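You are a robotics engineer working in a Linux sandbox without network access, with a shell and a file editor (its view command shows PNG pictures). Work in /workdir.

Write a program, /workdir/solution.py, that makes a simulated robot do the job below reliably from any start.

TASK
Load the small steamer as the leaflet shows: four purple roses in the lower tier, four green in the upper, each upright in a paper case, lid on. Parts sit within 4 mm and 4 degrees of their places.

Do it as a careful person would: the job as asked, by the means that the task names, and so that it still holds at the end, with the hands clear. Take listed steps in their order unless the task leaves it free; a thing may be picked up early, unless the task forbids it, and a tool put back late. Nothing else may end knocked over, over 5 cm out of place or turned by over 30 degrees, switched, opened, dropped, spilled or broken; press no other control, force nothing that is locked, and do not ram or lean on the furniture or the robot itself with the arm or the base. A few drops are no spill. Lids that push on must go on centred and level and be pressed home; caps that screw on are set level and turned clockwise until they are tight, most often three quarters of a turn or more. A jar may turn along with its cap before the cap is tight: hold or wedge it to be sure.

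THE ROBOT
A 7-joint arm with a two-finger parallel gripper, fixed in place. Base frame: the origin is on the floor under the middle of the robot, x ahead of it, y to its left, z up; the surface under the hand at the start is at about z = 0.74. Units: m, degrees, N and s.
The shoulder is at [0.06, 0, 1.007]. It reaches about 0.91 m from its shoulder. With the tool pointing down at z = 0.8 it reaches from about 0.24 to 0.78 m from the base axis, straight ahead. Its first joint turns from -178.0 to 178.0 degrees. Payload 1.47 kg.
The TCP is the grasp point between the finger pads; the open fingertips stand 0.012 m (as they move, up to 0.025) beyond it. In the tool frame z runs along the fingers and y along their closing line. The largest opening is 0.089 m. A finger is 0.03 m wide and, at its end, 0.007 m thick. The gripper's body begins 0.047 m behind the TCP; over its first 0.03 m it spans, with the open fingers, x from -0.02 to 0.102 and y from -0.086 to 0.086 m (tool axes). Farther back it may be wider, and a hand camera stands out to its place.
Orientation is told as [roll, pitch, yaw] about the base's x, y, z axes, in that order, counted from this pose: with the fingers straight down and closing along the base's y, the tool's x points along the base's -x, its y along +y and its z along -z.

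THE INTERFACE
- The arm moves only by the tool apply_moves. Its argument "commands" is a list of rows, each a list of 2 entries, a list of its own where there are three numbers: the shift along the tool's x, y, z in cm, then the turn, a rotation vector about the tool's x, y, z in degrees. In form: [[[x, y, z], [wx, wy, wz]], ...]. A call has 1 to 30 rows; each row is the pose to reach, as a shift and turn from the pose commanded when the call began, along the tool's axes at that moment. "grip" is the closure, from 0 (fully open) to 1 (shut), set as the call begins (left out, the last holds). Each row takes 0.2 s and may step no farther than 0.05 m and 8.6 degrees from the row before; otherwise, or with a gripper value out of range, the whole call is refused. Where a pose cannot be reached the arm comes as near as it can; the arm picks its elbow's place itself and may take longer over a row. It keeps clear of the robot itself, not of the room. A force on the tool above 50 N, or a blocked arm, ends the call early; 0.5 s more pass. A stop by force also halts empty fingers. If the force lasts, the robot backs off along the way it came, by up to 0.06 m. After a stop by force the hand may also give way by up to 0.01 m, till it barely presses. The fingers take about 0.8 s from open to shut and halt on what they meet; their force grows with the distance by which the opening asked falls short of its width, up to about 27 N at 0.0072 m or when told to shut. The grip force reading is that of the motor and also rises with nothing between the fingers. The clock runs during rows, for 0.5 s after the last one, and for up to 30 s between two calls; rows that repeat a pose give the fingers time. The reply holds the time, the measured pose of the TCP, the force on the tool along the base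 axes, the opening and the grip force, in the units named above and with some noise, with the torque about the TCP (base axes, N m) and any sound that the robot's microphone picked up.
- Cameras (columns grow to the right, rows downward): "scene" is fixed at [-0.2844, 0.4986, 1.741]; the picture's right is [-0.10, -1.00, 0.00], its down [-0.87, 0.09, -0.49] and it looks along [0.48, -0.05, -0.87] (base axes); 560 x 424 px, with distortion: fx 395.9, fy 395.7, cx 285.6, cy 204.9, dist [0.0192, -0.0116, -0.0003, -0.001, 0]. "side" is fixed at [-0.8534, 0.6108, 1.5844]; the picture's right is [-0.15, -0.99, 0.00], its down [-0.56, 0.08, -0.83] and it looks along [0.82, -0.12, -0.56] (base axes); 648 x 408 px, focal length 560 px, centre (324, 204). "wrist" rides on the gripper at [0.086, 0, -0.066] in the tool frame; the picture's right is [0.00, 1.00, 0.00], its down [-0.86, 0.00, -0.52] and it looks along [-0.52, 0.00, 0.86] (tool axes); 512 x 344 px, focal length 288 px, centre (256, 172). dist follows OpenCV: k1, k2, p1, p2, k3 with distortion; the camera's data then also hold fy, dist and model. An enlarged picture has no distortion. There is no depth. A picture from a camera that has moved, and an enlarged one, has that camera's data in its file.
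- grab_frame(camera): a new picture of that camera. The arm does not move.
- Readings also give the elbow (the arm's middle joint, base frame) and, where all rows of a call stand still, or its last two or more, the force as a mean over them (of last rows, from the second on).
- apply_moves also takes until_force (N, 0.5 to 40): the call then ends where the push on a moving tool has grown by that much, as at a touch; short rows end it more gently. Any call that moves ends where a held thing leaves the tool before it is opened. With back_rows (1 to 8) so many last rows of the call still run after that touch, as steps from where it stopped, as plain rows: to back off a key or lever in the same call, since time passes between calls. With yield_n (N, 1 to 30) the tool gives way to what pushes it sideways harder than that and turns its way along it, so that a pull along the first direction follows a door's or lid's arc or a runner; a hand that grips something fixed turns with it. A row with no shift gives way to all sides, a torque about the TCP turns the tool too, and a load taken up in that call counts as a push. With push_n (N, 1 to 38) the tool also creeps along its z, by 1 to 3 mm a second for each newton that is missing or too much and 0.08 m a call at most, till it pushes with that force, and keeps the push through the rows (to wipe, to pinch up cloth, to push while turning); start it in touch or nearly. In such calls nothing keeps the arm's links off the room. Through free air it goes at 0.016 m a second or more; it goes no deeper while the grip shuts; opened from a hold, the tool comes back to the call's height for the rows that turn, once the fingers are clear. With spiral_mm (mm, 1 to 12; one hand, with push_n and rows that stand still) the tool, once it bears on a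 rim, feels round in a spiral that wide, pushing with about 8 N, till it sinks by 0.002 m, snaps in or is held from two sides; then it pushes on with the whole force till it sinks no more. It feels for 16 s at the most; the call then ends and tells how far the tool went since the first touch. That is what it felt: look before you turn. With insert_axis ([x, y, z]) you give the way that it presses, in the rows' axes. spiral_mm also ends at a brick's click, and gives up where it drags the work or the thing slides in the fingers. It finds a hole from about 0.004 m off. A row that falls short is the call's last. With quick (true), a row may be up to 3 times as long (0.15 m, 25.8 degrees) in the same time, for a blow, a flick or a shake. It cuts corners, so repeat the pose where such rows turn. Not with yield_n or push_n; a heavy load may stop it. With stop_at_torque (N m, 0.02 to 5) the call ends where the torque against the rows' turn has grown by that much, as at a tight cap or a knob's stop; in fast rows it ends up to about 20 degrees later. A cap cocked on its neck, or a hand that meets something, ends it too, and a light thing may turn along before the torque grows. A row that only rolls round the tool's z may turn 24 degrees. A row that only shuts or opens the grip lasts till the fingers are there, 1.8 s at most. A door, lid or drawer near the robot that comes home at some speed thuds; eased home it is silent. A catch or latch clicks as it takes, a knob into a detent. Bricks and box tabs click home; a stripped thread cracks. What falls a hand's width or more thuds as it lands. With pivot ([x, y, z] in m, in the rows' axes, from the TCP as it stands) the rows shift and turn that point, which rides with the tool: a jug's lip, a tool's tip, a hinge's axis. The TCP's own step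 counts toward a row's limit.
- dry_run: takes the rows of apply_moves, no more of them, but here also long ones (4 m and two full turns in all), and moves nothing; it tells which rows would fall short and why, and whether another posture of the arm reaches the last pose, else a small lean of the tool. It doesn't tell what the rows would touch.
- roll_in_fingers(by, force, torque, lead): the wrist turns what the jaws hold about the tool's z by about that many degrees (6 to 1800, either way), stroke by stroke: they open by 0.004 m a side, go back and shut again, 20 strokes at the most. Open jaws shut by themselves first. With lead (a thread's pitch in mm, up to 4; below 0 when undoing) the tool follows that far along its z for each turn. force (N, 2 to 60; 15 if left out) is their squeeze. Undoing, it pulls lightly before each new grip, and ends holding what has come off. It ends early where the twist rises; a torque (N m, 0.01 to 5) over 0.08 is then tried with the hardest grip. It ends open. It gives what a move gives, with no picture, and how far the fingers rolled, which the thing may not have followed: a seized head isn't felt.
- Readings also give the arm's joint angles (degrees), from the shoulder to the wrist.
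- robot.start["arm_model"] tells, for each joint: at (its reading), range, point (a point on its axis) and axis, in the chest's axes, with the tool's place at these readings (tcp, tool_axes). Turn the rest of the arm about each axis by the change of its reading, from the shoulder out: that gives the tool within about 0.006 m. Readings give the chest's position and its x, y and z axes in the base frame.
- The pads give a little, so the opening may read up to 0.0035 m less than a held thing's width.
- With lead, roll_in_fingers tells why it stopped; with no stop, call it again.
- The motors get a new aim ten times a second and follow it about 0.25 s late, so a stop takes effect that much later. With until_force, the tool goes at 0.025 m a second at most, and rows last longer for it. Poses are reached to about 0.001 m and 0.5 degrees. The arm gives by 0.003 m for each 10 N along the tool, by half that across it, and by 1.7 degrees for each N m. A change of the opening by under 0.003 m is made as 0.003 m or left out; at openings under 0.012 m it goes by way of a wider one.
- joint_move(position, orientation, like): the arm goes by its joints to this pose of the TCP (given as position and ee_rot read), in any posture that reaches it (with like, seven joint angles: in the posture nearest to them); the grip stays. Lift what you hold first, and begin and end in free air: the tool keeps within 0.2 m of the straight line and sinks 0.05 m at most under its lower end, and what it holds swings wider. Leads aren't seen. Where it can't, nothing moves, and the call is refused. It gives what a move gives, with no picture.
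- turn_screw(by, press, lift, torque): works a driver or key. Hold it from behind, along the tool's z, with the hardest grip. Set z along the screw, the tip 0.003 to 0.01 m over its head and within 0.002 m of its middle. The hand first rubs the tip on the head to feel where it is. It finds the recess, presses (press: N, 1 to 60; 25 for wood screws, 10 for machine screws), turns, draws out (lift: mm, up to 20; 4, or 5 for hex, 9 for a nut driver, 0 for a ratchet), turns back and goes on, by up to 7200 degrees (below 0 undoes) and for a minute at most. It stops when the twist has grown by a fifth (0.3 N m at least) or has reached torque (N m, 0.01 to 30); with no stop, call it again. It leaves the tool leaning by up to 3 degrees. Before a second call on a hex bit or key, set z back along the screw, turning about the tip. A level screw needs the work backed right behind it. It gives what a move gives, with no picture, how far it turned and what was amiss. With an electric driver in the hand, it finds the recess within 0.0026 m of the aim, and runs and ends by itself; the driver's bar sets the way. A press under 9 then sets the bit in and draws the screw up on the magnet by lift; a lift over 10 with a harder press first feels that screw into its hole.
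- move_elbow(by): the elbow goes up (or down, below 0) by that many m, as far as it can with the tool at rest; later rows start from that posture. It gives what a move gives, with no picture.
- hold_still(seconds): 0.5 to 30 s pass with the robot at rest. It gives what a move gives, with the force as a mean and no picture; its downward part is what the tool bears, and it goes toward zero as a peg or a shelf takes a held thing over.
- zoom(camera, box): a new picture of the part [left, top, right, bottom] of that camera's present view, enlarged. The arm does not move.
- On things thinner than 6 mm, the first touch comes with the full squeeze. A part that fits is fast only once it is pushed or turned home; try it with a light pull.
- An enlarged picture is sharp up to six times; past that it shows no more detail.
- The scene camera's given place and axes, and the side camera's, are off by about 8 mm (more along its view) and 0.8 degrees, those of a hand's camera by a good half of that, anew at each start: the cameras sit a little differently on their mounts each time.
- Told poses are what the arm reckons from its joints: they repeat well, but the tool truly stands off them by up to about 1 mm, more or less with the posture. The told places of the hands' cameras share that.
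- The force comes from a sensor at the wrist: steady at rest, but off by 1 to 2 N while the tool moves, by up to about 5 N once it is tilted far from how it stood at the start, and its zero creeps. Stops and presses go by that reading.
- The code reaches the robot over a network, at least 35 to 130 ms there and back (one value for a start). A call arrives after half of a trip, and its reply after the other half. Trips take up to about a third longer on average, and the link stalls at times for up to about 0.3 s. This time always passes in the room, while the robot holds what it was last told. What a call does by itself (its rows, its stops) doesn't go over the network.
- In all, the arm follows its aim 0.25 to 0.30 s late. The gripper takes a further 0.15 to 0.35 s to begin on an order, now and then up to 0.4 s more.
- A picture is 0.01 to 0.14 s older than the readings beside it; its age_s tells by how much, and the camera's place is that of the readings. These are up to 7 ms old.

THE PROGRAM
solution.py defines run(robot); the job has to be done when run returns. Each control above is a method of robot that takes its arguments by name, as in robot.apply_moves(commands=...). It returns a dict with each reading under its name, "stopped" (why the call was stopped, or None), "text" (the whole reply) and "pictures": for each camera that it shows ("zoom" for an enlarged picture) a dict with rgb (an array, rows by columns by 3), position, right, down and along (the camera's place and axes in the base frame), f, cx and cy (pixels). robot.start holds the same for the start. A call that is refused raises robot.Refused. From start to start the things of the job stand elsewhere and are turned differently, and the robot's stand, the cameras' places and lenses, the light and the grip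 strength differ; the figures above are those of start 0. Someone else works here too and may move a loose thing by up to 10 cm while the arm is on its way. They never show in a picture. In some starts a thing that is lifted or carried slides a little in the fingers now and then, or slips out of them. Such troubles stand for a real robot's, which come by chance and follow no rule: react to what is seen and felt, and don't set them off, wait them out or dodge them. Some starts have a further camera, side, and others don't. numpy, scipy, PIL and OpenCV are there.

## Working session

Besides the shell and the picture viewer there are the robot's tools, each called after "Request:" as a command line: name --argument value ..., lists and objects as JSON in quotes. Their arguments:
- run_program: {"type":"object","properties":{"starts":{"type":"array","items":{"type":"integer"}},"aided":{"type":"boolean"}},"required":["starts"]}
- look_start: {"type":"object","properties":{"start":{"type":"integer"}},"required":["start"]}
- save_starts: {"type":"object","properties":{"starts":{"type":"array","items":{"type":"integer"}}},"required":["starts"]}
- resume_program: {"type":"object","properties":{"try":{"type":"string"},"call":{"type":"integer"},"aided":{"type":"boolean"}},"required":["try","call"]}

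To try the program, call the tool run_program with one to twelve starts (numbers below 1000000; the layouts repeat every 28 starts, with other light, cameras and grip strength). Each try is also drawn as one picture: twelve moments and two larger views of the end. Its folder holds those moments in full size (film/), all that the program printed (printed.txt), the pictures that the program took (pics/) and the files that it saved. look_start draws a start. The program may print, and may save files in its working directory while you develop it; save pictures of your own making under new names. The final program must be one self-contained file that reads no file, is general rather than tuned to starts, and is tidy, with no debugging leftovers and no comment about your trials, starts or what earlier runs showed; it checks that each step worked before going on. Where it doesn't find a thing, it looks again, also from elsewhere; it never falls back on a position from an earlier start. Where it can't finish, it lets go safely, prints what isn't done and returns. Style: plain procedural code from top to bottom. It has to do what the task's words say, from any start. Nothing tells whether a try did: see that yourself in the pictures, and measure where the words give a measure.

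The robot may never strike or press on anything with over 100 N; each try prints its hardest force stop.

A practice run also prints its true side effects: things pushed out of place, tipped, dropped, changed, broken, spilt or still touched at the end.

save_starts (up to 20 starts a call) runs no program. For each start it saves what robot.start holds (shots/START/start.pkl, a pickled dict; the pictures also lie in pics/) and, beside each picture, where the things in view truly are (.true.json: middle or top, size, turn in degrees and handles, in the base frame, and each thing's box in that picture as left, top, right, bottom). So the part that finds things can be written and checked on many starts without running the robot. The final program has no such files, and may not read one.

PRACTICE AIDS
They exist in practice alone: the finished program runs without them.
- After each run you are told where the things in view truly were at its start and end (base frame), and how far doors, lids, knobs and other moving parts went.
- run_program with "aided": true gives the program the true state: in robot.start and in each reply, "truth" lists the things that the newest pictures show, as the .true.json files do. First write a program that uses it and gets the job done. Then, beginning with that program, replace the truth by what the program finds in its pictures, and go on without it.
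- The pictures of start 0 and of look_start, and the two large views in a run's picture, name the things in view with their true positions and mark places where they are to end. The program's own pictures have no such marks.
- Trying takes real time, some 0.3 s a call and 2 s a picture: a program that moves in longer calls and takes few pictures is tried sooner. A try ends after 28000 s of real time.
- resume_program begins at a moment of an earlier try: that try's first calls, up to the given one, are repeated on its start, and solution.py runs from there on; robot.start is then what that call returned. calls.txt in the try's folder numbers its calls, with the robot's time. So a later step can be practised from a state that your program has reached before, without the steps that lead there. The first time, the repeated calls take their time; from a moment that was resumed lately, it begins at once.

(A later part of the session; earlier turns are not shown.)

View /workdir/v/end50.png

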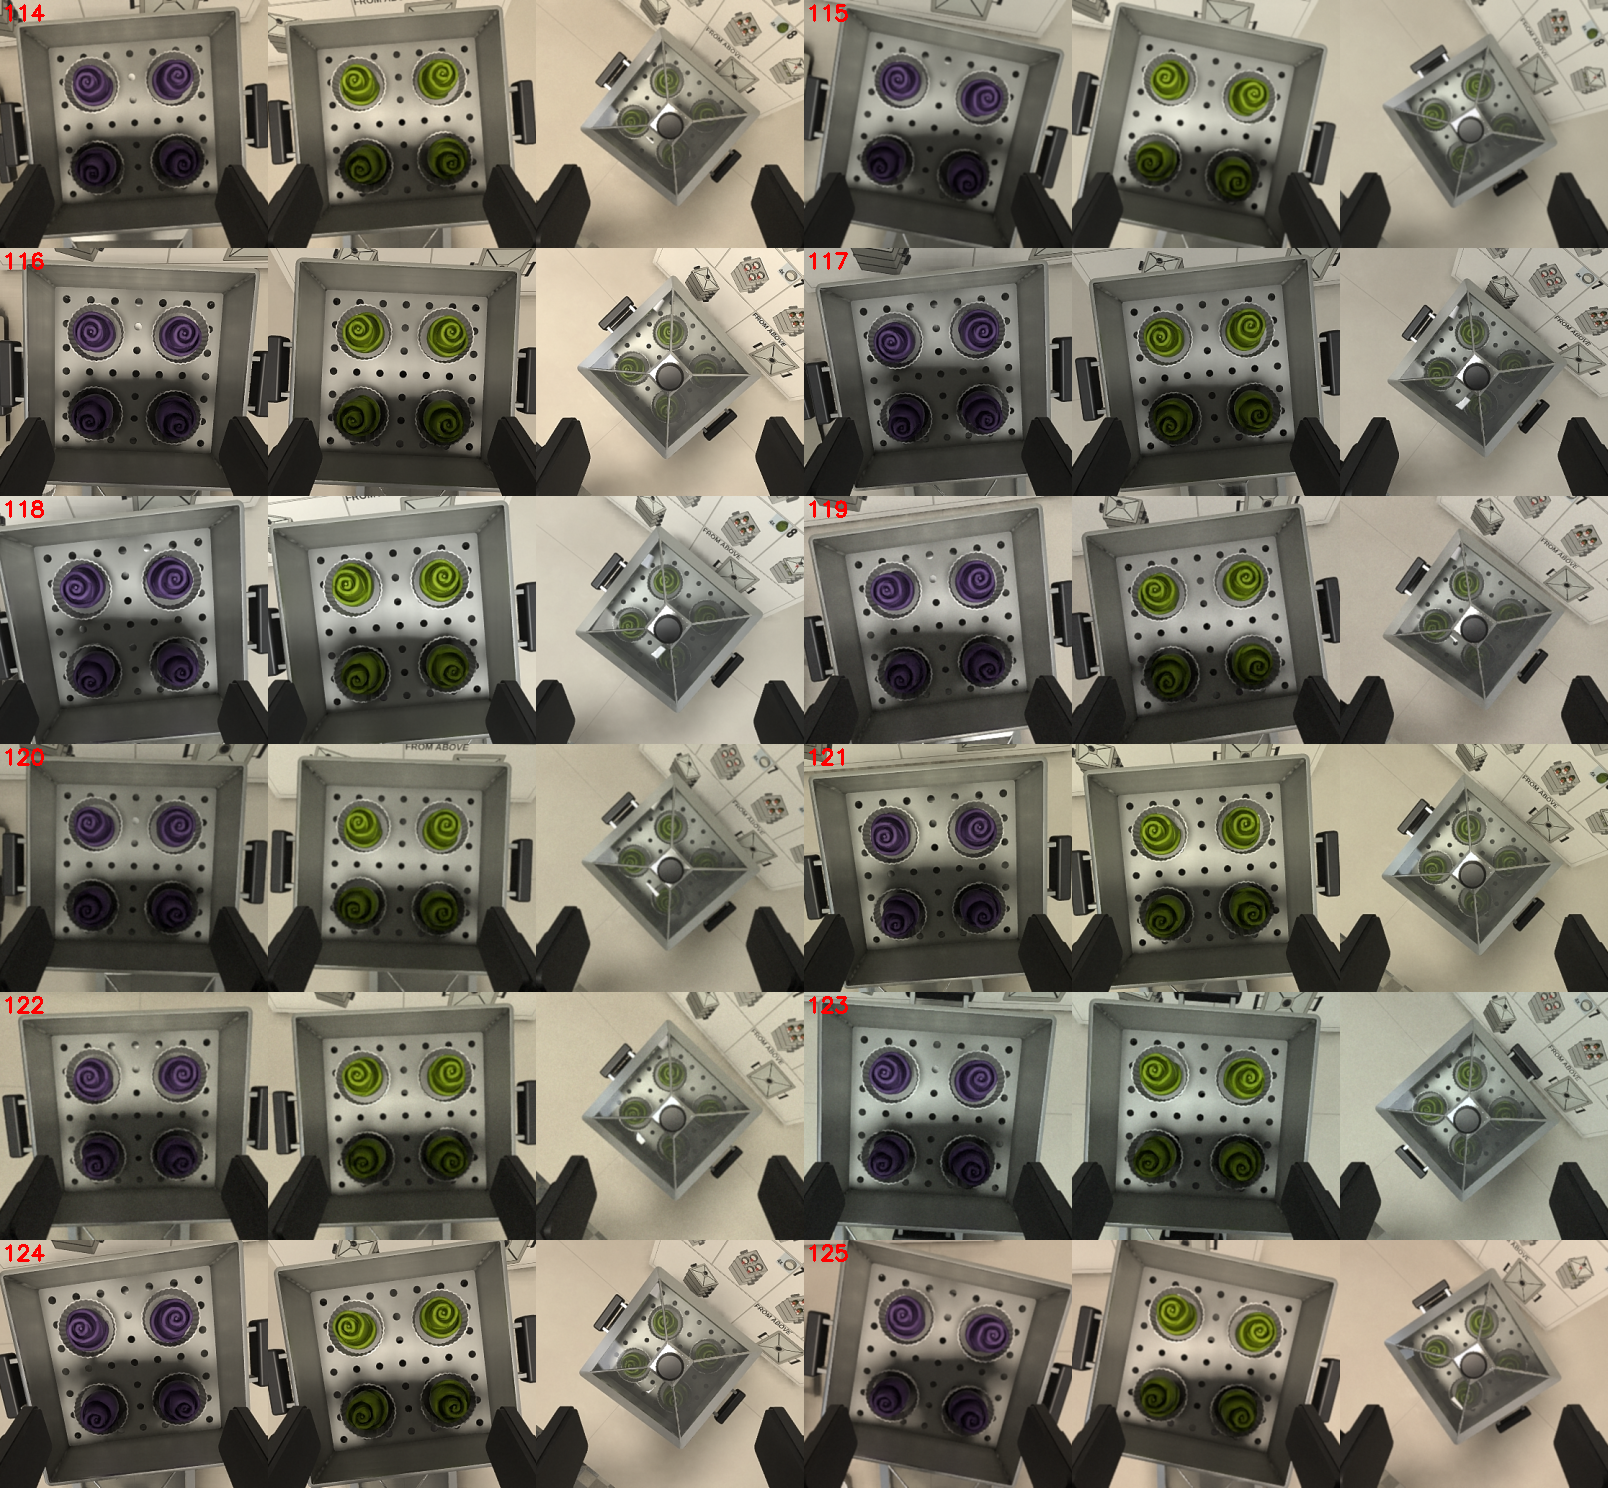

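Request:
run_program --starts '[126,127,128,129,130,131,132,133]'

```text
start 126: the program ran to its end; ended at 1281 s after 589 calls; force stops 0; side effects: none; picture: runs/051_start126/film.png
truly, at the start (base frame, m): small steamer pan middle [0.48, 0.445, 0.77], turned -40.0 degrees; small steamer tier middle [0.279, 0.62, 0.776], turned 43.0 degrees; paper case middle [0.24, 0.424, 0.748], turned 140.0 degrees; purple dough rose middle [0.544, 0.249, 0.758], turned 87.0 degrees; paper case middle [0.18, 0.477, 0.748], turned -25.0 degrees; purple dough rose middle [0.552, -0.055, 0.758], turned -108.0 degrees; paper case middle [0.087, 0.572, 0.748], turned -114.0 degrees; purple dough rose middle [0.656, -0.168, 0.758], turned 44.0 degrees; paper case middle [0.121, 0.753, 0.748], turned 161.0 degrees; purple dough rose middle [0.661, 0.336, 0.758], turned 130.0 degrees; small steamer tier middle [0.766, 0.169, 0.776], turned 100.0 degrees; paper case middle [0.183, 0.363, 0.748], turned -34.0 degrees; green dough rose middle [0.44, 0.103, 0.758], turned 136.0 degrees; paper case middle [0.114, 0.405, 0.748], turned -141.0 degrees; green dough rose middle [0.588, 0.312, 0.758], turned 26.0 degrees; paper case middle [0.02, 0.504, 0.748], turned 18.0 degrees
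truly, at the end (base frame, m): small steamer pan middle [0.481, 0.445, 0.77], turned -40.0 degrees; small steamer tier middle [0.482, 0.445, 0.886], turned 140.0 degrees; paper case middle [0.478, 0.501, 0.873], turned -133.0 degrees; purple dough rose middle [0.487, 0.388, 0.825], turned 83.0 degrees; paper case middle [0.538, 0.449, 0.873], turned -160.0 degrees; purple dough rose middle [0.426, 0.44, 0.825], turned -145.0 degrees; paper case middle [0.487, 0.389, 0.812], turned 125.0 degrees; purple dough rose middle [0.476, 0.5, 0.825], turned 168.0 degrees; paper case middle [0.537, 0.45, 0.812], turned 80.0 degrees; purple dough rose middle [0.537, 0.448, 0.825], turned 81.0 degrees; small steamer tier middle [0.482, 0.445, 0.825], turned -40.0 degrees; paper case middle [0.425, 0.44, 0.873], turned -7.0 degrees; green dough rose middle [0.426, 0.44, 0.886], turned 171.0 degrees; paper case middle [0.485, 0.39, 0.873], turned 134.0 degrees; green dough rose middle [0.478, 0.5, 0.886], turned 49.0 degrees; paper case middle [0.426, 0.44, 0.812], turned 166.0 degrees
Setback: the purple rose has moved
Setback: the purple rose is not in the hand
The steamer is loaded.

start 127: the program ran to its end; ended at 1169 s after 554 calls; force stops 0; side effects: none; picture: runs/051_start127/film.png
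truly, at the start (base frame, m): small steamer pan middle [0.552, 0.436, 0.77], turned -37.0 degrees; small steamer tier middle [0.326, 0.732, 0.776], turned 44.0 degrees; paper case middle [0.226, 0.333, 0.748], turned -24.0 degrees; purple dough rose middle [0.503, 0.192, 0.758], turned 133.0 degrees; paper case middle [0.417, 0.596, 0.748], turned 118.0 degrees; purple dough rose middle [0.555, 0.097, 0.758], turned -20.0 degrees; paper case middle [0.147, 0.579, 0.748], turned 2.0 degrees; purple dough rose middle [0.619, 0.153, 0.758], turned 103.0 degrees; paper case middle [0.074, 0.51, 0.748], turned 26.0 degrees; purple dough rose middle [0.708, 0.055, 0.758], turned -145.0 degrees; small steamer tier middle [0.738, 0.233, 0.776], turned -49.0 degrees; paper case middle [0.349, 0.506, 0.748], turned -51.0 degrees; green dough rose middle [0.458, 0.128, 0.758], turned -149.0 degrees; paper case middle [0.197, 0.431, 0.748], turned 48.0 degrees; green dough rose middle [0.601, 0.007, 0.758], turned 53.0 degrees; paper case middle [0.3, 0.408, 0.748], turned 19.0 degrees
truly, at the end (base frame, m): small steamer pan middle [0.552, 0.436, 0.77], turned -37.0 degrees; small steamer tier middle [0.553, 0.436, 0.886], turned -37.0 degrees; paper case middle [0.497, 0.427, 0.873], turned -171.0 degrees; paper case middle [0.544, 0.491, 0.812], turned -132.0 degrees; purple dough rose middle [0.559, 0.379, 0.825], turned -33.0 degrees; paper case middle [0.561, 0.38, 0.812], turned -109.0 degrees; paper case middle [0.609, 0.444, 0.873], turned 10.0 degrees; purple dough rose middle [0.608, 0.443, 0.825], turned -127.0 degrees; small steamer tier middle [0.553, 0.435, 0.825], turned -37.0 degrees; paper case middle [0.497, 0.427, 0.812], turned 117.0 degrees;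 green dough rose middle [0.497, 0.427, 0.886], turned 177.0 degrees; paper case middle [0.561, 0.381, 0.873], turned -35.0 degrees; green dough rose middle [0.561, 0.38, 0.886], turned -6.0 degrees; paper case middle [0.545, 0.492, 0.873], turned 131.0 degrees; green dough rose middle [0.608, 0.445, 0.886], turned 113.0 degrees; paper case middle [0.608, 0.443, 0.812], turned 87.0 degrees
Setback: the paper case does not fit between the fingers
Setback: the purple rose has slid in the fingers
The steamer is loaded.

start 128: the program ran to its end; ended at 1093 s after 520 calls; force stops 0; side effects: none; picture: runs/051_start128/film.png
truly, at the start (base frame, m): small steamer pan middle [0.688, 0.056, 0.77], turned -93.0 degrees; small steamer tier middle [0.677, 0.349, 0.776], turned -110.0 degrees; paper case middle [0.496, 0.22, 0.748], turned -106.0 degrees; purple dough rose middle [0.465, -0.075, 0.758], turned -113.0 degrees; paper case middle [0.365, 0.422, 0.748], turned -110.0 degrees; purple dough rose middle [0.532, -0.28, 0.758], turned -83.0 degrees; paper case middle [0.48, 0.367, 0.748], turned -45.0 degrees; purple dough rose middle [0.643, -0.376, 0.758], turned 174.0 degrees; paper case middle [0.503, 0.486, 0.748], turned -39.0 degrees; purple dough rose middle [0.513, -0.191, 0.758], turned -142.0 degrees; small steamer tier middle [0.658, -0.205, 0.776], turned -90.0 degrees; paper case middle [0.412, 0.217, 0.748], turned 100.0 degrees; green dough rose middle [0.404, -0.176, 0.758], turned 179.0 degrees; paper case middle [0.386, 0.307, 0.748], turned -36.0 degrees; green dough rose middle [0.542, -0.366, 0.758], turned 56.0 degrees; paper case middle [0.586, 0.624, 0.748], turned -135.0 degrees
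truly, at the end (base frame, m): small steamer pan middle [0.688, 0.056, 0.77], turned -93.0 degrees; small steamer tier middle [0.689, 0.056, 0.886], turned -94.0 degrees; paper case middle [0.725, 0.013, 0.873], turned -125.0 degrees; purple dough rose middle [0.647, 0.019, 0.825], turned -65.0 degrees; paper case middle [0.731, 0.093, 0.873], turned -68.0 degrees; purple dough rose middle [0.725, 0.014, 0.825], turned -73.0 degrees; paper case middle [0.647, 0.019, 0.812], turned -174.0 degrees; purple dough rose middle [0.73, 0.094, 0.825], turned -115.0 degrees; paper case middle [0.726, 0.013, 0.812], turned -133.0 degrees; purple dough rose middle [0.651, 0.099, 0.825], turned -58.0 degrees; small steamer tier middle [0.689, 0.057, 0.825], turned 86.0 degrees; paper case middle [0.646, 0.02, 0.873], turned 9.0 degrees; green dough rose middle [0.647, 0.019, 0.886], turned -153.0 degrees; paper case middle [0.651, 0.099, 0.873], turned 124.0 degrees; green dough rose middle [0.725, 0.013, 0.886], turned 49.0 degrees; paper case middle [0.731, 0.093, 0.812], turned -124.0 degrees
The steamer is loaded.

start 129: the program ran to its end; ended at 1165 s after 567 calls; force stops 0; side effects: none; picture: runs/051_start129/film.png
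truly, at the start (base frame, m): small steamer pan middle [0.529, 0.502, 0.77], turned -42.0 degrees; small steamer tier middle [0.327, 0.674, 0.776], turned -45.0 degrees; paper case middle [0.31, 0.468, 0.748], turned 78.0 degrees; purple dough rose middle [0.531, 0.259, 0.758], turned -25.0 degrees; paper case middle [0.215, 0.591, 0.748], turned -111.0 degrees; purple dough rose middle [0.611, 0.33, 0.758], turned -57.0 degrees; paper case middle [-0.001, 0.674, 0.748], turned 111.0 degrees; purple dough rose middle [0.877, 0.055, 0.758], turned -157.0 degrees; paper case middle [0.214, 0.816, 0.748], turned 100.0 degrees; purple dough rose middle [0.582, 0.197, 0.758], turned -39.0 degrees; small steamer tier middle [0.801, 0.245, 0.776], turned 144.0 degrees; paper case middle [0.233, 0.384, 0.748], turned -36.0 degrees; green dough rose middle [0.547, 0.077, 0.758], turned -168.0 degrees; paper case middle [0.159, 0.45, 0.748], turned -148.0 degrees; green dough rose middle [0.661, 0.156, 0.758], turned 150.0 degrees; paper case middle [0.118, 0.541, 0.748], turned -11.0 degrees
truly, at the end (base frame, m): small steamer pan middle [0.529, 0.502, 0.77], turned -42.0 degrees; small steamer tier middle [0.529, 0.501, 0.886], turned -42.0 degrees; paper case middle [0.527, 0.557, 0.873], turned 45.0 degrees; purple dough rose middle [0.472, 0.498, 0.825], turned -29.0 degrees; paper case middle [0.472, 0.499, 0.812], turned 33.0 degrees; purple dough rose middle [0.527, 0.557, 0.825], turned -18.0 degrees; paper case middle [0.586, 0.504, 0.812], turned -11.0 degrees; purple dough rose middle [0.585, 0.505, 0.825], turned -139.0 degrees; paper case middle [0.526, 0.557, 0.812], turned 156.0 degrees; purple dough rose middle [0.532, 0.444, 0.825], turned 20.0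 degrees; small steamer tier middle [0.53, 0.501, 0.825], turned 138.0 degrees; paper case middle [0.473, 0.497, 0.873], turned 8.0 degrees; green dough rose middle [0.533, 0.444, 0.886], turned -90.0 degrees; paper case middle [0.533, 0.445, 0.873], turned 112.0 degrees; green dough rose middle [0.526, 0.558, 0.886], turned -103.0 degrees; paper case middle [0.587, 0.504, 0.873], turned -34.0 degrees
Setback: the paper case is not in the hand
Setback: the purple rose has slid in the fingers
Setback: the paper case is not in the hand
The steamer is loaded.

start 130: the program ran to its end; ended at 1082 s after 521 calls; force stops 0; side effects: none; picture: runs/051_start130/film.png
truly, at the start (base frame, m): small steamer pan middle [0.533, 0.433, 0.77], turned 47.0 degrees; small steamer tier middle [0.295, 0.698, 0.776], turned -43.0 degrees; paper case middle [0.348, 0.515, 0.748], turned 120.0 degrees; purple dough rose middle [0.431, 0.163, 0.758], turned 128.0 degrees; paper case middle [0.264, 0.473, 0.748], turned -13.0 degrees; purple dough rose middle [0.543, 0.169, 0.758], turned -138.0 degrees; paper case middle [0.185, 0.552, 0.748], turned -14.0 degrees; purple dough rose middle [0.648, 0.1, 0.758], turned -131.0 degrees; paper case middle [0.096, 0.688, 0.748], turned -24.0 degrees; purple dough rose middle [0.804, 0.102, 0.758], turned 177.0 degrees; small steamer tier middle [0.68, 0.248, 0.776], turned -45.0 degrees; paper case middle [0.207, 0.353, 0.748], turned -148.0 degrees; green dough rose middle [0.515, 0.074, 0.758], turned 58.0 degrees; paper case middle [0.159, 0.461, 0.748], turned -39.0 degrees; green dough rose middle [0.629, -0.085, 0.758], turned 2.0 degrees; paper case middle [0.048, 0.526, 0.748], turned -26.0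 degrees
truly, at the end (base frame, m): small steamer pan middle [0.532, 0.434, 0.77], turned 47.0 degrees; small steamer tier middle [0.532, 0.434, 0.886], turned -134.0 degrees; paper case middle [0.535, 0.377, 0.812], turned -28.0 degrees; purple dough rose middle [0.477, 0.432, 0.825], turned -126.0 degrees; paper case middle [0.531, 0.489, 0.873], turned 76.0 degrees; purple dough rose middle [0.535, 0.377, 0.825], turned -166.0 degrees; paper case middle [0.477, 0.431, 0.812], turned 142.0 degrees; purple dough rose middle [0.531, 0.49, 0.825], turned -45.0 degrees; paper case middle [0.589, 0.435, 0.812], turned -47.0 degrees; purple dough rose middle [0.59, 0.435, 0.825], turned 170.0 degrees; small steamer tier middle [0.533, 0.434, 0.825], turned 47.0 degrees; paper case middle [0.476, 0.431, 0.873], turned 45.0 degrees; green dough rose middle [0.476, 0.432, 0.886], turned 162.0 degrees; paper case middle [0.534, 0.376, 0.873], turned -138.0 degrees; green dough rose middle [0.529, 0.49, 0.886], turned 102.0 degrees; paper case middle [0.589, 0.436, 0.873], turned 178.0 degrees
Setback: the paper case is not in the hand
The steamer is loaded.

start 131: the program ran to its end; ended at 1122 s after 518 calls; force stops 0; side effects: none; picture: runs/051_start131/film.png
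truly, at the start (base frame, m): small steamer pan middle [0.696, -0.043, 0.77], turned 96.0 degrees; small steamer tier middle [0.67, 0.231, 0.776], turned -100.0 degrees; paper case middle [0.447, 0.112, 0.748], turned -96.0 degrees; purple dough rose middle [0.714, -0.25, 0.758], turned -122.0 degrees; paper case middle [0.51, 0.259, 0.748], turned -77.0 degrees; purple dough rose middle [0.587, -0.259, 0.758], turned 110.0 degrees; paper case middle [0.342, 0.114, 0.748], turned -70.0 degrees; purple dough rose middle [0.416, -0.42, 0.758], turned 38.0 degrees; paper case middle [0.421, 0.496, 0.748], turned -115.0 degrees; purple dough rose middle [0.515, -0.418, 0.758], turned -155.0 degrees; small steamer tier middle [0.737, -0.452, 0.776], turned -111.0 degrees; paper case middle [0.513, 0.344, 0.748], turned 74.0 degrees; green dough rose middle [0.468, -0.153, 0.758], turned 179.0 degrees; paper case middle [0.583, 0.441, 0.748], turned -1.0 degrees; green dough rose middle [0.405, -0.178, 0.758], turned -75.0 degrees; paper case middle [0.413, 0.294, 0.748], turned -49.0 degrees
truly, at the end (base frame, m): small steamer pan middle [0.696, -0.043, 0.77], turned 96.0 degrees; small steamer tier middle [0.696, -0.042, 0.886], turned -84.0 degrees; paper case middle [0.659, -0.085, 0.873], turned -163.0 degrees; purple dough rose middle [0.74, -0.079, 0.825], turned -162.0 degrees; paper case middle [0.74, -0.078, 0.873], turned -83.0 degrees; purple dough rose middle [0.659, -0.088, 0.825], turned 6.0 degrees; paper case middle [0.653, -0.007, 0.873], turned 137.0 degrees; purple dough rose middle [0.653, -0.006, 0.825], turned 135.0 degrees; paper case middle [0.732, 0.001, 0.812], turned -91.0 degrees; purple dough rose middle [0.732, 0.002, 0.825],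 turned -56.0 degrees; small steamer tier middle [0.696, -0.043, 0.825], turned -84.0 degrees; paper case middle [0.66, -0.086, 0.812], turned -110.0 degrees; green dough rose middle [0.659, -0.085, 0.886], turned -90.0 degrees; paper case middle [0.74, -0.08, 0.812], turned -77.0 degrees; green dough rose middle [0.652, -0.007, 0.886], turned -31.0 degrees; paper case middle [0.732, 0.001, 0.873], turned -113.0 degrees
The steamer is loaded.

start 132: the program ran to its end; ended at 1123 s after 532 calls; force stops 0; side effects: none; picture: runs/051_start132/film.png
truly, at the start (base frame, m): small steamer pan middle [0.65, 0.057, 0.77], turned -91.0 degrees; small steamer tier middle [0.626, 0.364, 0.776], turned 4.0 degrees; paper case middle [0.445, 0.22, 0.748], turned -106.0 degrees; purple dough rose middle [0.423, -0.089, 0.758], turned 44.0 degrees; paper case middle [0.453, 0.312, 0.748], turned -73.0 degrees; purple dough rose middle [0.484, -0.206, 0.758], turned -27.0 degrees; paper case middle [0.453, 0.399, 0.748], turned -56.0 degrees; purple dough rose middle [0.394, -0.233, 0.758], turned 117.0 degrees; paper case middle [0.489, 0.558, 0.748], turned -125.0 degrees; purple dough rose middle [0.408, -0.344, 0.758], turned -82.0 degrees; small steamer tier middle [0.62, -0.223, 0.776], turned -94.0 degrees; paper case middle [0.355, 0.228, 0.748], turned -88.0 degrees; green dough rose middle [0.339, -0.068, 0.758], turned 130.0 degrees; paper case middle [0.366, 0.312, 0.748], turned -73.0 degrees; green dough rose middle [0.326, -0.159, 0.758], turned -14.0 degrees; paper case middle [0.358, 0.403, 0.748], turned -64.0 degrees
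truly, at the end (base frame, m): small steamer pan middle [0.65, 0.057, 0.77], turned -91.0 degrees; small steamer tier middle [0.652, 0.057, 0.886], turned 90.0 degrees; paper case middle [0.692, 0.017, 0.873], turned -115.0 degrees; purple dough rose middle [0.609, 0.018, 0.825], turned -35.0 degrees; paper case middle [0.69, 0.097, 0.873], turned 9.0 degrees; purple dough rose middle [0.691, 0.019, 0.825], turned -103.0 degrees; paper case middle [0.612, 0.097, 0.812], turned 83.0 degrees; purple dough rose middle [0.612, 0.097, 0.825], turned 156.0 degrees; paper case middle [0.69, 0.096, 0.812], turned -136.0 degrees; purple dough rose middle [0.691, 0.097, 0.825], turned 59.0 degrees; small steamer tier middle [0.651, 0.057, 0.825], turned 90.0 degrees; paper case middle [0.612, 0.018, 0.873], turned -176.0 degrees; green dough rose middle [0.61, 0.017, 0.886], turned -139.0 degrees; paper case middle [0.612, 0.098, 0.873], turned -50.0 degrees; green dough rose middle [0.612, 0.098, 0.886], turned 19.0 degrees; paper case middle [0.612, 0.018, 0.812], turned 44.0 degrees
The steamer is loaded.

start 133: the program ran to its end; ended at 1000 s after 487 calls; force stops 0; side effects: none; picture: runs/051_start133/film.png
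truly, at the start (base frame, m): small steamer pan middle [0.459, 0.436, 0.77], turned 147.0 degrees; small steamer tier middle [0.197, 0.71, 0.776], turned 155.0 degrees; paper case middle [0.257, 0.397, 0.748], turned -71.0 degrees; purple dough rose middle [0.445, 0.106, 0.758], turned 22.0 degrees; paper case middle [0.011, 0.643, 0.748], turned -113.0 degrees; purple dough rose middle [0.536, 0.197, 0.758], turned 134.0 degrees; paper case middle [0.293, 0.532, 0.748], turned 166.0 degrees; purple dough rose middle [0.613, 0.339, 0.758], turned -5.0 degrees; paper case middle [0.085, 0.579, 0.748], turned 38.0 degrees; purple dough rose middle [0.58, 0.025, 0.758], turned 51.0 degrees; small steamer tier middle [0.751, 0.201, 0.776], turned -130.0 degrees; paper case middle [0.156, 0.37, 0.748], turned 73.0 degrees; green dough rose middle [0.552, 0.278, 0.758], turned -148.0 degrees; paper case middle [0.17, 0.48, 0.748], turned 142.0 degrees; green dough rose middle [0.466, 0.012, 0.758], turned -152.0 degrees; paper case middle [-0.016, 0.501, 0.748], turned 68.0 degrees
truly, at the end (base frame, m): small steamer pan middle [0.459, 0.437, 0.77], turned 147.0 degrees; small steamer tier middle [0.459, 0.437, 0.886], turned -33.0 degrees; paper case middle [0.47, 0.381, 0.873], turned -128.0 degrees; purple dough rose middle [0.404, 0.424, 0.825], turned 59.0 degrees; paper case middle [0.513, 0.447, 0.812], turned -157.0 degrees; purple dough rose middle [0.469, 0.382, 0.825], turned 115.0 degrees; paper case middle [0.405, 0.425, 0.812], turned -36.0 degrees; purple dough rose middle [0.513, 0.447, 0.825], turned -89.0 degrees; paper case middle [0.47, 0.382, 0.812], turned -84.0 degrees; purple dough rose middle [0.448, 0.491, 0.825], turned -163.0 degrees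; small steamer tier middle [0.459, 0.437, 0.825], turned 147.0 degrees; paper case middle [0.404, 0.425, 0.873], turned -91.0 degrees; green dough rose middle [0.448, 0.492, 0.886], turned -108.0 degrees; paper case middle [0.447, 0.491, 0.873], turned -129.0 degrees; green dough rose middle [0.404, 0.425, 0.886], turned -103.0 degrees; paper case middle [0.515, 0.448, 0.873], turned 39.0 degrees
The steamer is loaded.
```

Request:
run_program --starts '[134,135,136,137,138,139,140,141]'

```text
start 134: the program ran to its end; ended at 1199 s after 580 calls; force stops 0; side effects: none; picture: runs/052_start134/film.png
truly, at the start (base frame, m): small steamer pan middle [0.628, -0.071, 0.77], turned 173.0 degrees; small steamer tier middle [0.609, 0.323, 0.776], turned -82.0 degrees; paper case middle [0.46, 0.11, 0.748], turned -105.0 degrees; purple dough rose middle [0.484, -0.212, 0.758], turned -100.0 degrees; paper case middle [0.404, 0.458, 0.748], turned -36.0 degrees; purple dough rose middle [0.474, -0.325, 0.758], turned -16.0 degrees; paper case middle [0.545, 0.079, 0.748], turned -8.0 degrees; purple dough rose middle [0.54, -0.623, 0.758], turned 89.0 degrees; paper case middle [0.437, 0.323, 0.748], turned -2.0 degrees; purple dough rose middle [0.422, -0.494, 0.758], turned -14.0 degrees; small steamer tier middle [0.639, -0.328, 0.776], turned -77.0 degrees; paper case middle [0.348, 0.051, 0.748], turned -92.0 degrees; green dough rose middle [0.387, -0.236, 0.758], turned 81.0 degrees; paper case middle [0.362, 0.158, 0.748], turned -91.0 degrees; green dough rose middle [0.321, -0.326, 0.758], turned 68.0 degrees; paper case middle [0.464, 0.249, 0.748], turned -179.0 degrees
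truly, at the end (base frame, m): small steamer pan middle [0.628, -0.072, 0.77], turned 172.0 degrees; small steamer tier middle [0.628, -0.07, 0.886], turned 172.0 degrees; paper case middle [0.661, -0.116, 0.873], turned -94.0 degrees; purple dough rose middle [0.583, -0.106, 0.825], turned -128.0 degrees; paper case middle [0.673, -0.037, 0.812], turned -2.0 degrees; purple dough rose middle [0.594, -0.027, 0.825], turned 106.0 degrees; paper case middle [0.583, -0.104, 0.812], turned -31.0 degrees; paper case middle [0.662, -0.115, 0.812], turned -30.0 degrees; purple dough rose middle [0.661, -0.117, 0.825], turned -21.0 degrees; small steamer tier middle [0.628, -0.071, 0.825], turned -8.0 degrees; paper case middle [0.582, -0.103, 0.873], turned -161.0 degrees; green dough rose middle [0.583, -0.104, 0.886], turned 105.0 degrees; paper case middle [0.594, -0.026, 0.873], turned -81.0 degrees; green dough rose middle [0.594, -0.026, 0.886], turned -162.0 degrees; paper case middle [0.594, -0.027, 0.812], turned -22.0 degrees; green dough rose middle [0.673, -0.038, 0.886], turned -132.0 degrees
Setback: the purple rose is not in the hand
Setback: the purple rose has moved
The steamer is loaded.

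start 135: the program ran to its end; ended at 1022 s after 481 calls; force stops 0; side effects: none; picture: runs/052_start135/film.png
truly, at the start (base frame, m): small steamer pan middle [0.66, 0.065, 0.77], turned -93.0 degrees; small steamer tier middle [0.631, 0.324, 0.776], turned 92.0 degrees; paper case middle [0.476, 0.236, 0.748], turned -85.0 degrees; purple dough rose middle [0.4, -0.124, 0.758], turned -9.0 degrees; paper case middle [0.35, 0.304, 0.748], turned -106.0 degrees; purple dough rose middle [0.361, -0.222, 0.758], turned -95.0 degrees; paper case middle [0.674, 0.498, 0.748], turned 130.0 degrees; purple dough rose middle [0.601, -0.49, 0.758], turned -11.0 degrees; paper case middle [0.447, 0.362, 0.748], turned -161.0 degrees; purple dough rose middle [0.489, -0.172, 0.758], turned -1.0 degrees; small steamer tier middle [0.633, -0.189, 0.776], turned -87.0 degrees; paper case middle [0.357, 0.216, 0.748], turned -147.0 degrees; green dough rose middle [0.494, -0.308, 0.758], turned -65.0 degrees; paper case middle [0.429, 0.476, 0.748], turned -18.0 degrees; green dough rose middle [0.633, -0.407, 0.758], turned 35.0 degrees; paper case middle [0.329, 0.413, 0.748], turned -147.0 degrees
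truly, at the end (base frame, m): small steamer pan middle [0.66, 0.066, 0.77], turned -92.0 degrees; small steamer tier middle [0.661, 0.067, 0.886], turned 87.0 degrees; paper case middle [0.699, 0.025, 0.873], turned -93.0 degrees; purple dough rose middle [0.618, 0.028, 0.825], turned 10.0 degrees; paper case middle [0.623, 0.108, 0.873], turned -99.0 degrees; purple dough rose middle [0.623, 0.108, 0.825], turned 36.0 degrees; paper case middle [0.702, 0.104, 0.812], turned 108.0 degrees; purple dough rose middle [0.701, 0.105, 0.825], turned 56.0 degrees; paper case middle [0.618, 0.028, 0.812], turned 75.0 degrees; purple dough rose middle [0.699, 0.026, 0.825], turned -86.0 degrees; small steamer tier middle [0.66, 0.067, 0.825], turned 88.0 degrees; paper case middle [0.619, 0.028, 0.873], turned 125.0 degrees; green dough rose middle [0.621, 0.107, 0.886], turned 19.0 degrees; paper case middle [0.699, 0.025, 0.812], turned -81.0 degrees; green dough rose middle [0.704, 0.103, 0.886], turned 113.0 degrees; paper case middle [0.702, 0.104, 0.873], turned -100.0 degrees
Setback: the green rose has slid in the fingers
The steamer is loaded.

start 136: the program ran to its end; ended at 1187 s after 581 calls; force stops 0; side effects: none; picture: runs/052_start136/film.png
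truly, at the start (base frame, m): small steamer pan middle [0.433, 0.519, 0.77], turned -47.0 degrees; small steamer tier middle [0.145, 0.81, 0.776], turned -61.0 degrees; paper case middle [0.328, 0.725, 0.748], turned 122.0 degrees; purple dough rose middle [0.415, 0.282, 0.758], turned -158.0 degrees; paper case middle [0.056, 0.499, 0.748], turned 98.0 degrees; purple dough rose middle [0.51, 0.244, 0.758], turned 114.0 degrees; paper case middle [0.089, 0.623, 0.748], turned 23.0 degrees; purple dough rose middle [0.737, 0.066, 0.758], turned -45.0 degrees; paper case middle [0.225, 0.551, 0.748], turned -137.0 degrees; purple dough rose middle [0.695, 0.126, 0.758], turned 100.0 degrees; small steamer tier middle [0.639, 0.335, 0.776], turned -52.0 degrees; paper case middle [0.124, 0.441, 0.748], turned -42.0 degrees; green dough rose middle [0.567, 0.128, 0.758], turned 130.0 degrees; paper case middle [-0.069, 0.609, 0.748], turned 5.0 degrees; green dough rose middle [0.414, 0.183, 0.758], turned -68.0 degrees; paper case middle [-0.006, 0.557, 0.748], turned 131.0 degrees
truly, at the end (base frame, m): small steamer pan middle [0.433, 0.519, 0.77], turned -47.0 degrees; small steamer tier middle [0.434, 0.52, 0.886], turned -46.0 degrees; paper case middle [0.435, 0.574, 0.812], turned 123.0 degrees; purple dough rose middle [0.433, 0.464, 0.825], turned -150.0 degrees; paper case middle [0.377, 0.52, 0.873], turned 121.0 degrees; purple dough rose middle [0.377, 0.521, 0.825], turned -51.0 degrees; paper case middle [0.379, 0.522, 0.812], turned 144.0 degrees; purple dough rose middle [0.435, 0.576, 0.825], turned 70.0 degrees; paper case middle [0.435, 0.576, 0.873], turned -74.0 degrees; purple dough rose middle [0.489, 0.518, 0.825], turned 85.0 degrees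; small steamer tier middle [0.433, 0.52, 0.825], turned -46.0 degrees; paper case middle [0.433, 0.464, 0.873], turned 72.0 degrees; green dough rose middle [0.491, 0.519, 0.886], turned 78.0 degrees; paper case middle [0.431, 0.462, 0.812], turned 140.0 degrees; green dough rose middle [0.432, 0.464, 0.886], turned -50.0 degrees; paper case middle [0.49, 0.519, 0.873], turned -11.0 degrees
The steamer is loaded.

start 137: the program ran to its end; ended at 1115 s after 542 calls; force stops 0; side effects: none; picture: runs/052_start137/film.png
truly, at the start (base frame, m): small steamer pan middle [0.553, 0.408, 0.77], turned -47.0 degrees; small steamer tier middle [0.323, 0.63, 0.776], turned -37.0 degrees; paper case middle [0.315, 0.401, 0.748], turned -64.0 degrees; purple dough rose middle [0.596, 0.209, 0.758], turned 42.0 degrees; paper case middle [0.254, 0.49, 0.748], turned -34.0 degrees; purple dough rose middle [0.517, 0.179, 0.758], turned 33.0 degrees; paper case middle [0.197, 0.549, 0.748], turned 36.0 degrees; purple dough rose middle [0.69, 0.149, 0.758], turned 98.0 degrees; paper case middle [0.132, 0.746, 0.748], turned 44.0 degrees; purple dough rose middle [0.74, -0.112, 0.758], turned 20.0 degrees; small steamer tier middle [0.876, 0.175, 0.776], turned 135.0 degrees; paper case middle [0.24, 0.341, 0.748], turned 130.0 degrees; green dough rose middle [0.699, 0.311, 0.758], turned 115.0 degrees; paper case middle [0.198, 0.421, 0.748], turned -57.0 degrees; green dough rose middle [0.453, 0.121, 0.758], turned 119.0 degrees; paper case middle [0.123, 0.471, 0.748], turned -6.0 degrees
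truly, at the end (base frame, m): small steamer pan middle [0.553, 0.408, 0.77], turned -47.0 degrees; small steamer tier middle [0.554, 0.408, 0.886], turned -47.0 degrees; paper case middle [0.555, 0.464, 0.873], turned 35.0 degrees; purple dough rose middle [0.551, 0.352, 0.825], turned 33.0 degrees; paper case middle [0.498, 0.409, 0.812], turned 127.0 degrees; purple dough rose middle [0.498, 0.409, 0.825], turned 122.0 degrees; paper case middle [0.551, 0.352, 0.812], turned -71.0 degrees; purple dough rose middle [0.556, 0.463, 0.825], turned 167.0 degrees; paper case middle [0.61, 0.406, 0.812], turned -44.0 degrees; purple dough rose middle [0.61, 0.406, 0.825], turned 29.0 degrees; small steamer tier middle [0.554, 0.408, 0.825], turned 133.0 degrees; paper case middle [0.498, 0.409, 0.873], turned -35.0 degrees; green dough rose middle [0.557, 0.463, 0.886], turned 112.0 degrees; paper case middle [0.552, 0.352, 0.873], turned 69.0 degrees; green dough rose middle [0.498, 0.41, 0.886], turned 147.0 degrees; paper case middle [0.609, 0.406, 0.873], turned -22.0 degrees
Setback: the paper case is not in the hand
Setback: the green rose is not in the hand
The steamer is loaded.

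start 138: the program ran to its end; ended at 1086 s after 518 calls; force stops 0; side effects: none; picture: runs/052_start138/film.png
truly, at the start (base frame, m): small steamer pan middle [0.551, 0.456, 0.77], turned -41.0 degrees; small steamer tier middle [0.366, 0.703, 0.776], turned -46.0 degrees; paper case middle [0.352, 0.44, 0.748], turned -41.0 degrees; purple dough rose middle [0.673, -0.044, 0.758], turned 125.0 degrees; paper case middle [0.319, 0.537, 0.748], turned -4.0 degrees; purple dough rose middle [0.625, 0.091, 0.758], turned -9.0 degrees; paper case middle [0.236, 0.593, 0.748], turned -2.0 degrees; purple dough rose middle [0.705, 0.041, 0.758], turned -157.0 degrees; paper case middle [0.163, 0.656, 0.748], turned -44.0 degrees; purple dough rose middle [0.84, 0.024, 0.758], turned -137.0 degrees; small steamer tier middle [0.737, 0.251, 0.776], turned -37.0 degrees; paper case middle [0.247, 0.479, 0.748], turned -46.0 degrees; green dough rose middle [0.484, 0.153, 0.758], turned -77.0 degrees; paper case middle [0.193, 0.411, 0.748], turned 27.0 degrees; green dough rose middle [0.795, -0.088, 0.758], turned 151.0 degrees; paper case middle [0.12, 0.513, 0.748], turned 144.0 degrees
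truly, at the end (base frame, m): small steamer pan middle [0.551, 0.456, 0.77], turned -41.0 degrees; small steamer tier middle [0.551, 0.457, 0.886], turned -41.0 degrees; paper case middle [0.606, 0.46, 0.873], turned -8.0 degrees; purple dough rose middle [0.555, 0.399, 0.825], turned 48.0 degrees; paper case middle [0.496, 0.452, 0.812], turned 150.0 degrees; purple dough rose middle [0.493, 0.452, 0.825], turned 42.0 degrees; paper case middle [0.545, 0.512, 0.812], turned 53.0 degrees; purple dough rose middle [0.546, 0.512, 0.825], turned -55.0 degrees; paper case middle [0.606, 0.461, 0.812], turned -140.0 degrees; purple dough rose middle [0.606, 0.459, 0.825], turned -132.0 degrees; small steamer tier middle [0.55, 0.457, 0.825], turned -41.0 degrees; paper case middle [0.554, 0.4, 0.873], turned -148.0 degrees; green dough rose middle [0.495, 0.452, 0.886], turned 28.0 degrees; paper case middle [0.495, 0.453, 0.873], turned 68.0 degrees; green dough rose middle [0.608, 0.459, 0.886], turned 163.0 degrees; paper case middle [0.546, 0.512, 0.873], turned -161.0 degrees
Setback: the tier is not in the hand
Setback: the paper case is not in the hand
The steamer is loaded.

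start 139: the program ran to its end; ended at 1030 s after 465 calls; force stops 0; side effects: none; picture: runs/052_start139/film.png
truly, at the start (base frame, m): small steamer pan middle [0.618, -0.103, 0.77], turned -5.0 degrees; small steamer tier middle [0.638, 0.146, 0.776], turned -105.0 degrees; paper case middle [0.408, 0.059, 0.748], turned -77.0 degrees; purple dough rose middle [0.45, -0.252, 0.758], turned 14.0 degrees; paper case middle [0.475, 0.188, 0.748], turned 81.0 degrees; purple dough rose middle [0.578, -0.535, 0.758], turned -67.0 degrees; paper case middle [0.597, 0.364, 0.748], turned 90.0 degrees; purple dough rose middle [0.466, -0.399, 0.758], turned -90.0 degrees; paper case middle [0.373, 0.479, 0.748], turned 114.0 degrees; purple dough rose middle [0.353, -0.403, 0.758], turned -110.0 degrees; small steamer tier middle [0.62, -0.337, 0.776], turned -88.0 degrees; paper case middle [0.325, 0.05, 0.748], turned -82.0 degrees; green dough rose middle [0.358, -0.248, 0.758], turned -41.0 degrees; paper case middle [0.344, 0.2, 0.748], turned -174.0 degrees; green dough rose middle [0.457, -0.328, 0.758], turned -154.0 degrees; paper case middle [0.507, 0.473, 0.748], turned 161.0 degrees
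truly, at the end (base frame, m): small steamer pan middle [0.618, -0.104, 0.77], turned -5.0 degrees; small steamer tier middle [0.62, -0.103, 0.886], turned 175.0 degrees; paper case middle [0.661, -0.068, 0.873], turned 40.0 degrees; purple dough rose middle [0.582, -0.06, 0.825], turned 52.0 degrees; paper case middle [0.654, -0.145, 0.873], turned 79.0 degrees; purple dough rose middle [0.656, -0.145, 0.825], turned -69.0 degrees; paper case middle [0.662, -0.068, 0.812], turned 134.0 degrees; purple dough rose middle [0.661, -0.069, 0.825], turned 8.0 degrees; paper case middle [0.583, -0.061, 0.812], turned 139.0 degrees; purple dough rose middle [0.574, -0.14, 0.825], turned -27.0 degrees; small steamer tier middle [0.619, -0.104, 0.825], turned -5.0 degrees; paper case middle [0.325, 0.05, 0.748], turned -82.0 degrees; green dough rose middle [0.358, -0.248, 0.758], turned -41.0 degrees; paper case middle [0.577, -0.139, 0.873], turned 94.0 degrees; green dough rose middle [0.457, -0.328, 0.758], turned -154.0 degrees; paper case middle [0.655, -0.147, 0.812], turned 59.0 degrees
Setback: the arm does not get to its goal
Setback: the arm does not get to its goal
Setback: the arm does not get to its goal
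Setback: the arm does not get to its goal
Setback: the arm does not get to its goal
Setback: the arm does not get to its goal
Setback: the arm does not get to its goal
Setback: the arm does not get to its goal
Setback: the arm does not get to its goal
Setback: the arm does not get to its goal
Setback: the arm does not get to its goal
Setback: the arm does not get to its goal
Not done: the green roses, the lid

start 140: the program ran to its end; ended at 1048 s after 479 calls; force stops 0; side effects: none; picture: runs/052_start140/film.png
truly, at the start (base frame, m): small steamer pan middle [0.443, 0.487, 0.77], turned -47.0 degrees; small steamer tier middle [0.266, 0.668, 0.776], turned -46.0 degrees; paper case middle [0.237, 0.494, 0.748], turned -39.0 degrees; purple dough rose middle [0.51, 0.216, 0.758], turned -8.0 degrees; paper case middle [0.17, 0.541, 0.748], turned -28.0 degrees; purple dough rose middle [0.714, 0.087, 0.758], turned 23.0 degrees; paper case middle [0.08, 0.644, 0.748], turned -166.0 degrees; purple dough rose middle [0.667, -0.064, 0.758], turned -56.0 degrees; paper case middle [-0.014, 0.777, 0.748], turned 145.0 degrees; purple dough rose middle [0.552, 0.125, 0.758], turned 76.0 degrees; small steamer tier middle [0.665, 0.267, 0.776], turned -41.0 degrees; paper case middle [0.138, 0.458, 0.748], turned -56.0 degrees; green dough rose middle [0.414, 0.225, 0.758], turned 73.0 degrees; paper case middle [0.107, 0.797, 0.748], turned -64.0 degrees; green dough rose middle [0.449, 0.112, 0.758], turned 57.0 degrees; paper case middle [0.032, 0.52, 0.748], turned -29.0 degrees
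truly, at the end (base frame, m): small steamer pan middle [0.443, 0.487, 0.77], turned -46.0 degrees; small steamer tier middle [0.444, 0.487, 0.886], turned -45.0 degrees; paper case middle [0.498, 0.489, 0.873], turned -68.0 degrees; purple dough rose middle [0.443, 0.431, 0.825], turned 52.0 degrees; paper case middle [0.442, 0.544, 0.873], turned -53.0 degrees; purple dough rose middle [0.445, 0.544, 0.825], turned 106.0 degrees; paper case middle [0.388, 0.488, 0.812], turned -55.0 degrees; purple dough rose middle [0.5, 0.487, 0.825], turned -47.0 degrees; paper case middle [0.444, 0.543, 0.812], turned 140.0 degrees; purple dough rose middle [0.386, 0.489, 0.825], turned -162.0 degrees; small steamer tier middle [0.444, 0.487, 0.825], turned -46.0 degrees; paper case middle [0.443, 0.431, 0.873], turned -154.0 degrees; green dough rose middle [0.387, 0.488, 0.886], turned 145.0 degrees; paper case middle [0.5, 0.488, 0.812], turned -115.0 degrees; green dough rose middle [0.443, 0.43, 0.886], turned -1.0 degrees; paper case middle [0.386, 0.488, 0.873], turned 114.0 degrees
The steamer is loaded.

start 141: the program ran to its end; ended at 1061 s after 522 calls; force stops 0; side effects: none; picture: runs/052_start141/film.png
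truly, at the start (base frame, m): small steamer pan middle [0.671, -0.029, 0.77], turned -84.0 degrees; small steamer tier middle [0.661, 0.239, 0.776], turned -89.0 degrees; paper case middle [0.5, 0.118, 0.748], turned -88.0 degrees; purple dough rose middle [0.603, -0.207, 0.758], turned 121.0 degrees; paper case middle [0.513, 0.201, 0.748], turned -79.0 degrees; purple dough rose middle [0.714, -0.202, 0.758], turned 116.0 degrees; paper case middle [0.487, 0.296, 0.748], turned -79.0 degrees; purple dough rose middle [0.553, -0.397, 0.758], turned -66.0 degrees; paper case middle [0.496, 0.526, 0.748], turned -140.0 degrees; purple dough rose middle [0.491, -0.186, 0.758], turned -10.0 degrees; small steamer tier middle [0.737, -0.447, 0.776], turned 85.0 degrees; paper case middle [0.39, 0.147, 0.748], turned -102.0 degrees; green dough rose middle [0.453, -0.275, 0.758], turned -142.0 degrees; paper case middle [0.683, 0.416, 0.748], turned -46.0 degrees; green dough rose middle [0.368, -0.224, 0.758], turned -134.0 degrees; paper case middle [0.398, 0.24, 0.748], turned -66.0 degrees
truly, at the end (base frame, m): small steamer pan middle [0.671, -0.029, 0.77], turned -84.0 degrees; small steamer tier middle [0.673, -0.029, 0.886], turned -84.0 degrees; paper case middle [0.708, 0.014, 0.873], turned 16.0 degrees; purple dough rose middle [0.636, -0.073, 0.825], turned 44.0 degrees; paper case middle [0.716, -0.064, 0.873], turned 148.0 degrees; purple dough rose middle [0.716, -0.064, 0.825], turned 27.0 degrees; paper case middle [0.637, -0.073, 0.812], turned 179.0 degrees; purple dough rose middle [0.709, 0.015, 0.825], turned 46.0 degrees; paper case middle [0.708, 0.015, 0.812], turned -140.0 degrees; purple dough rose middle [0.629, 0.006, 0.825],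 turned 89.0 degrees; small steamer tier middle [0.672, -0.029, 0.825], turned 96.0 degrees; paper case middle [0.628, 0.007, 0.873], turned -72.0 degrees; green dough rose middle [0.638, -0.073, 0.886], turned -172.0 degrees; paper case middle [0.716, -0.065, 0.812], turned -169.0 degrees; green dough rose middle [0.629, 0.007, 0.886], turned -93.0 degrees; paper case middle [0.637, -0.073, 0.873], turned -151.0 degrees
Setback: the purple rose has moved
The steamer is loaded.
```

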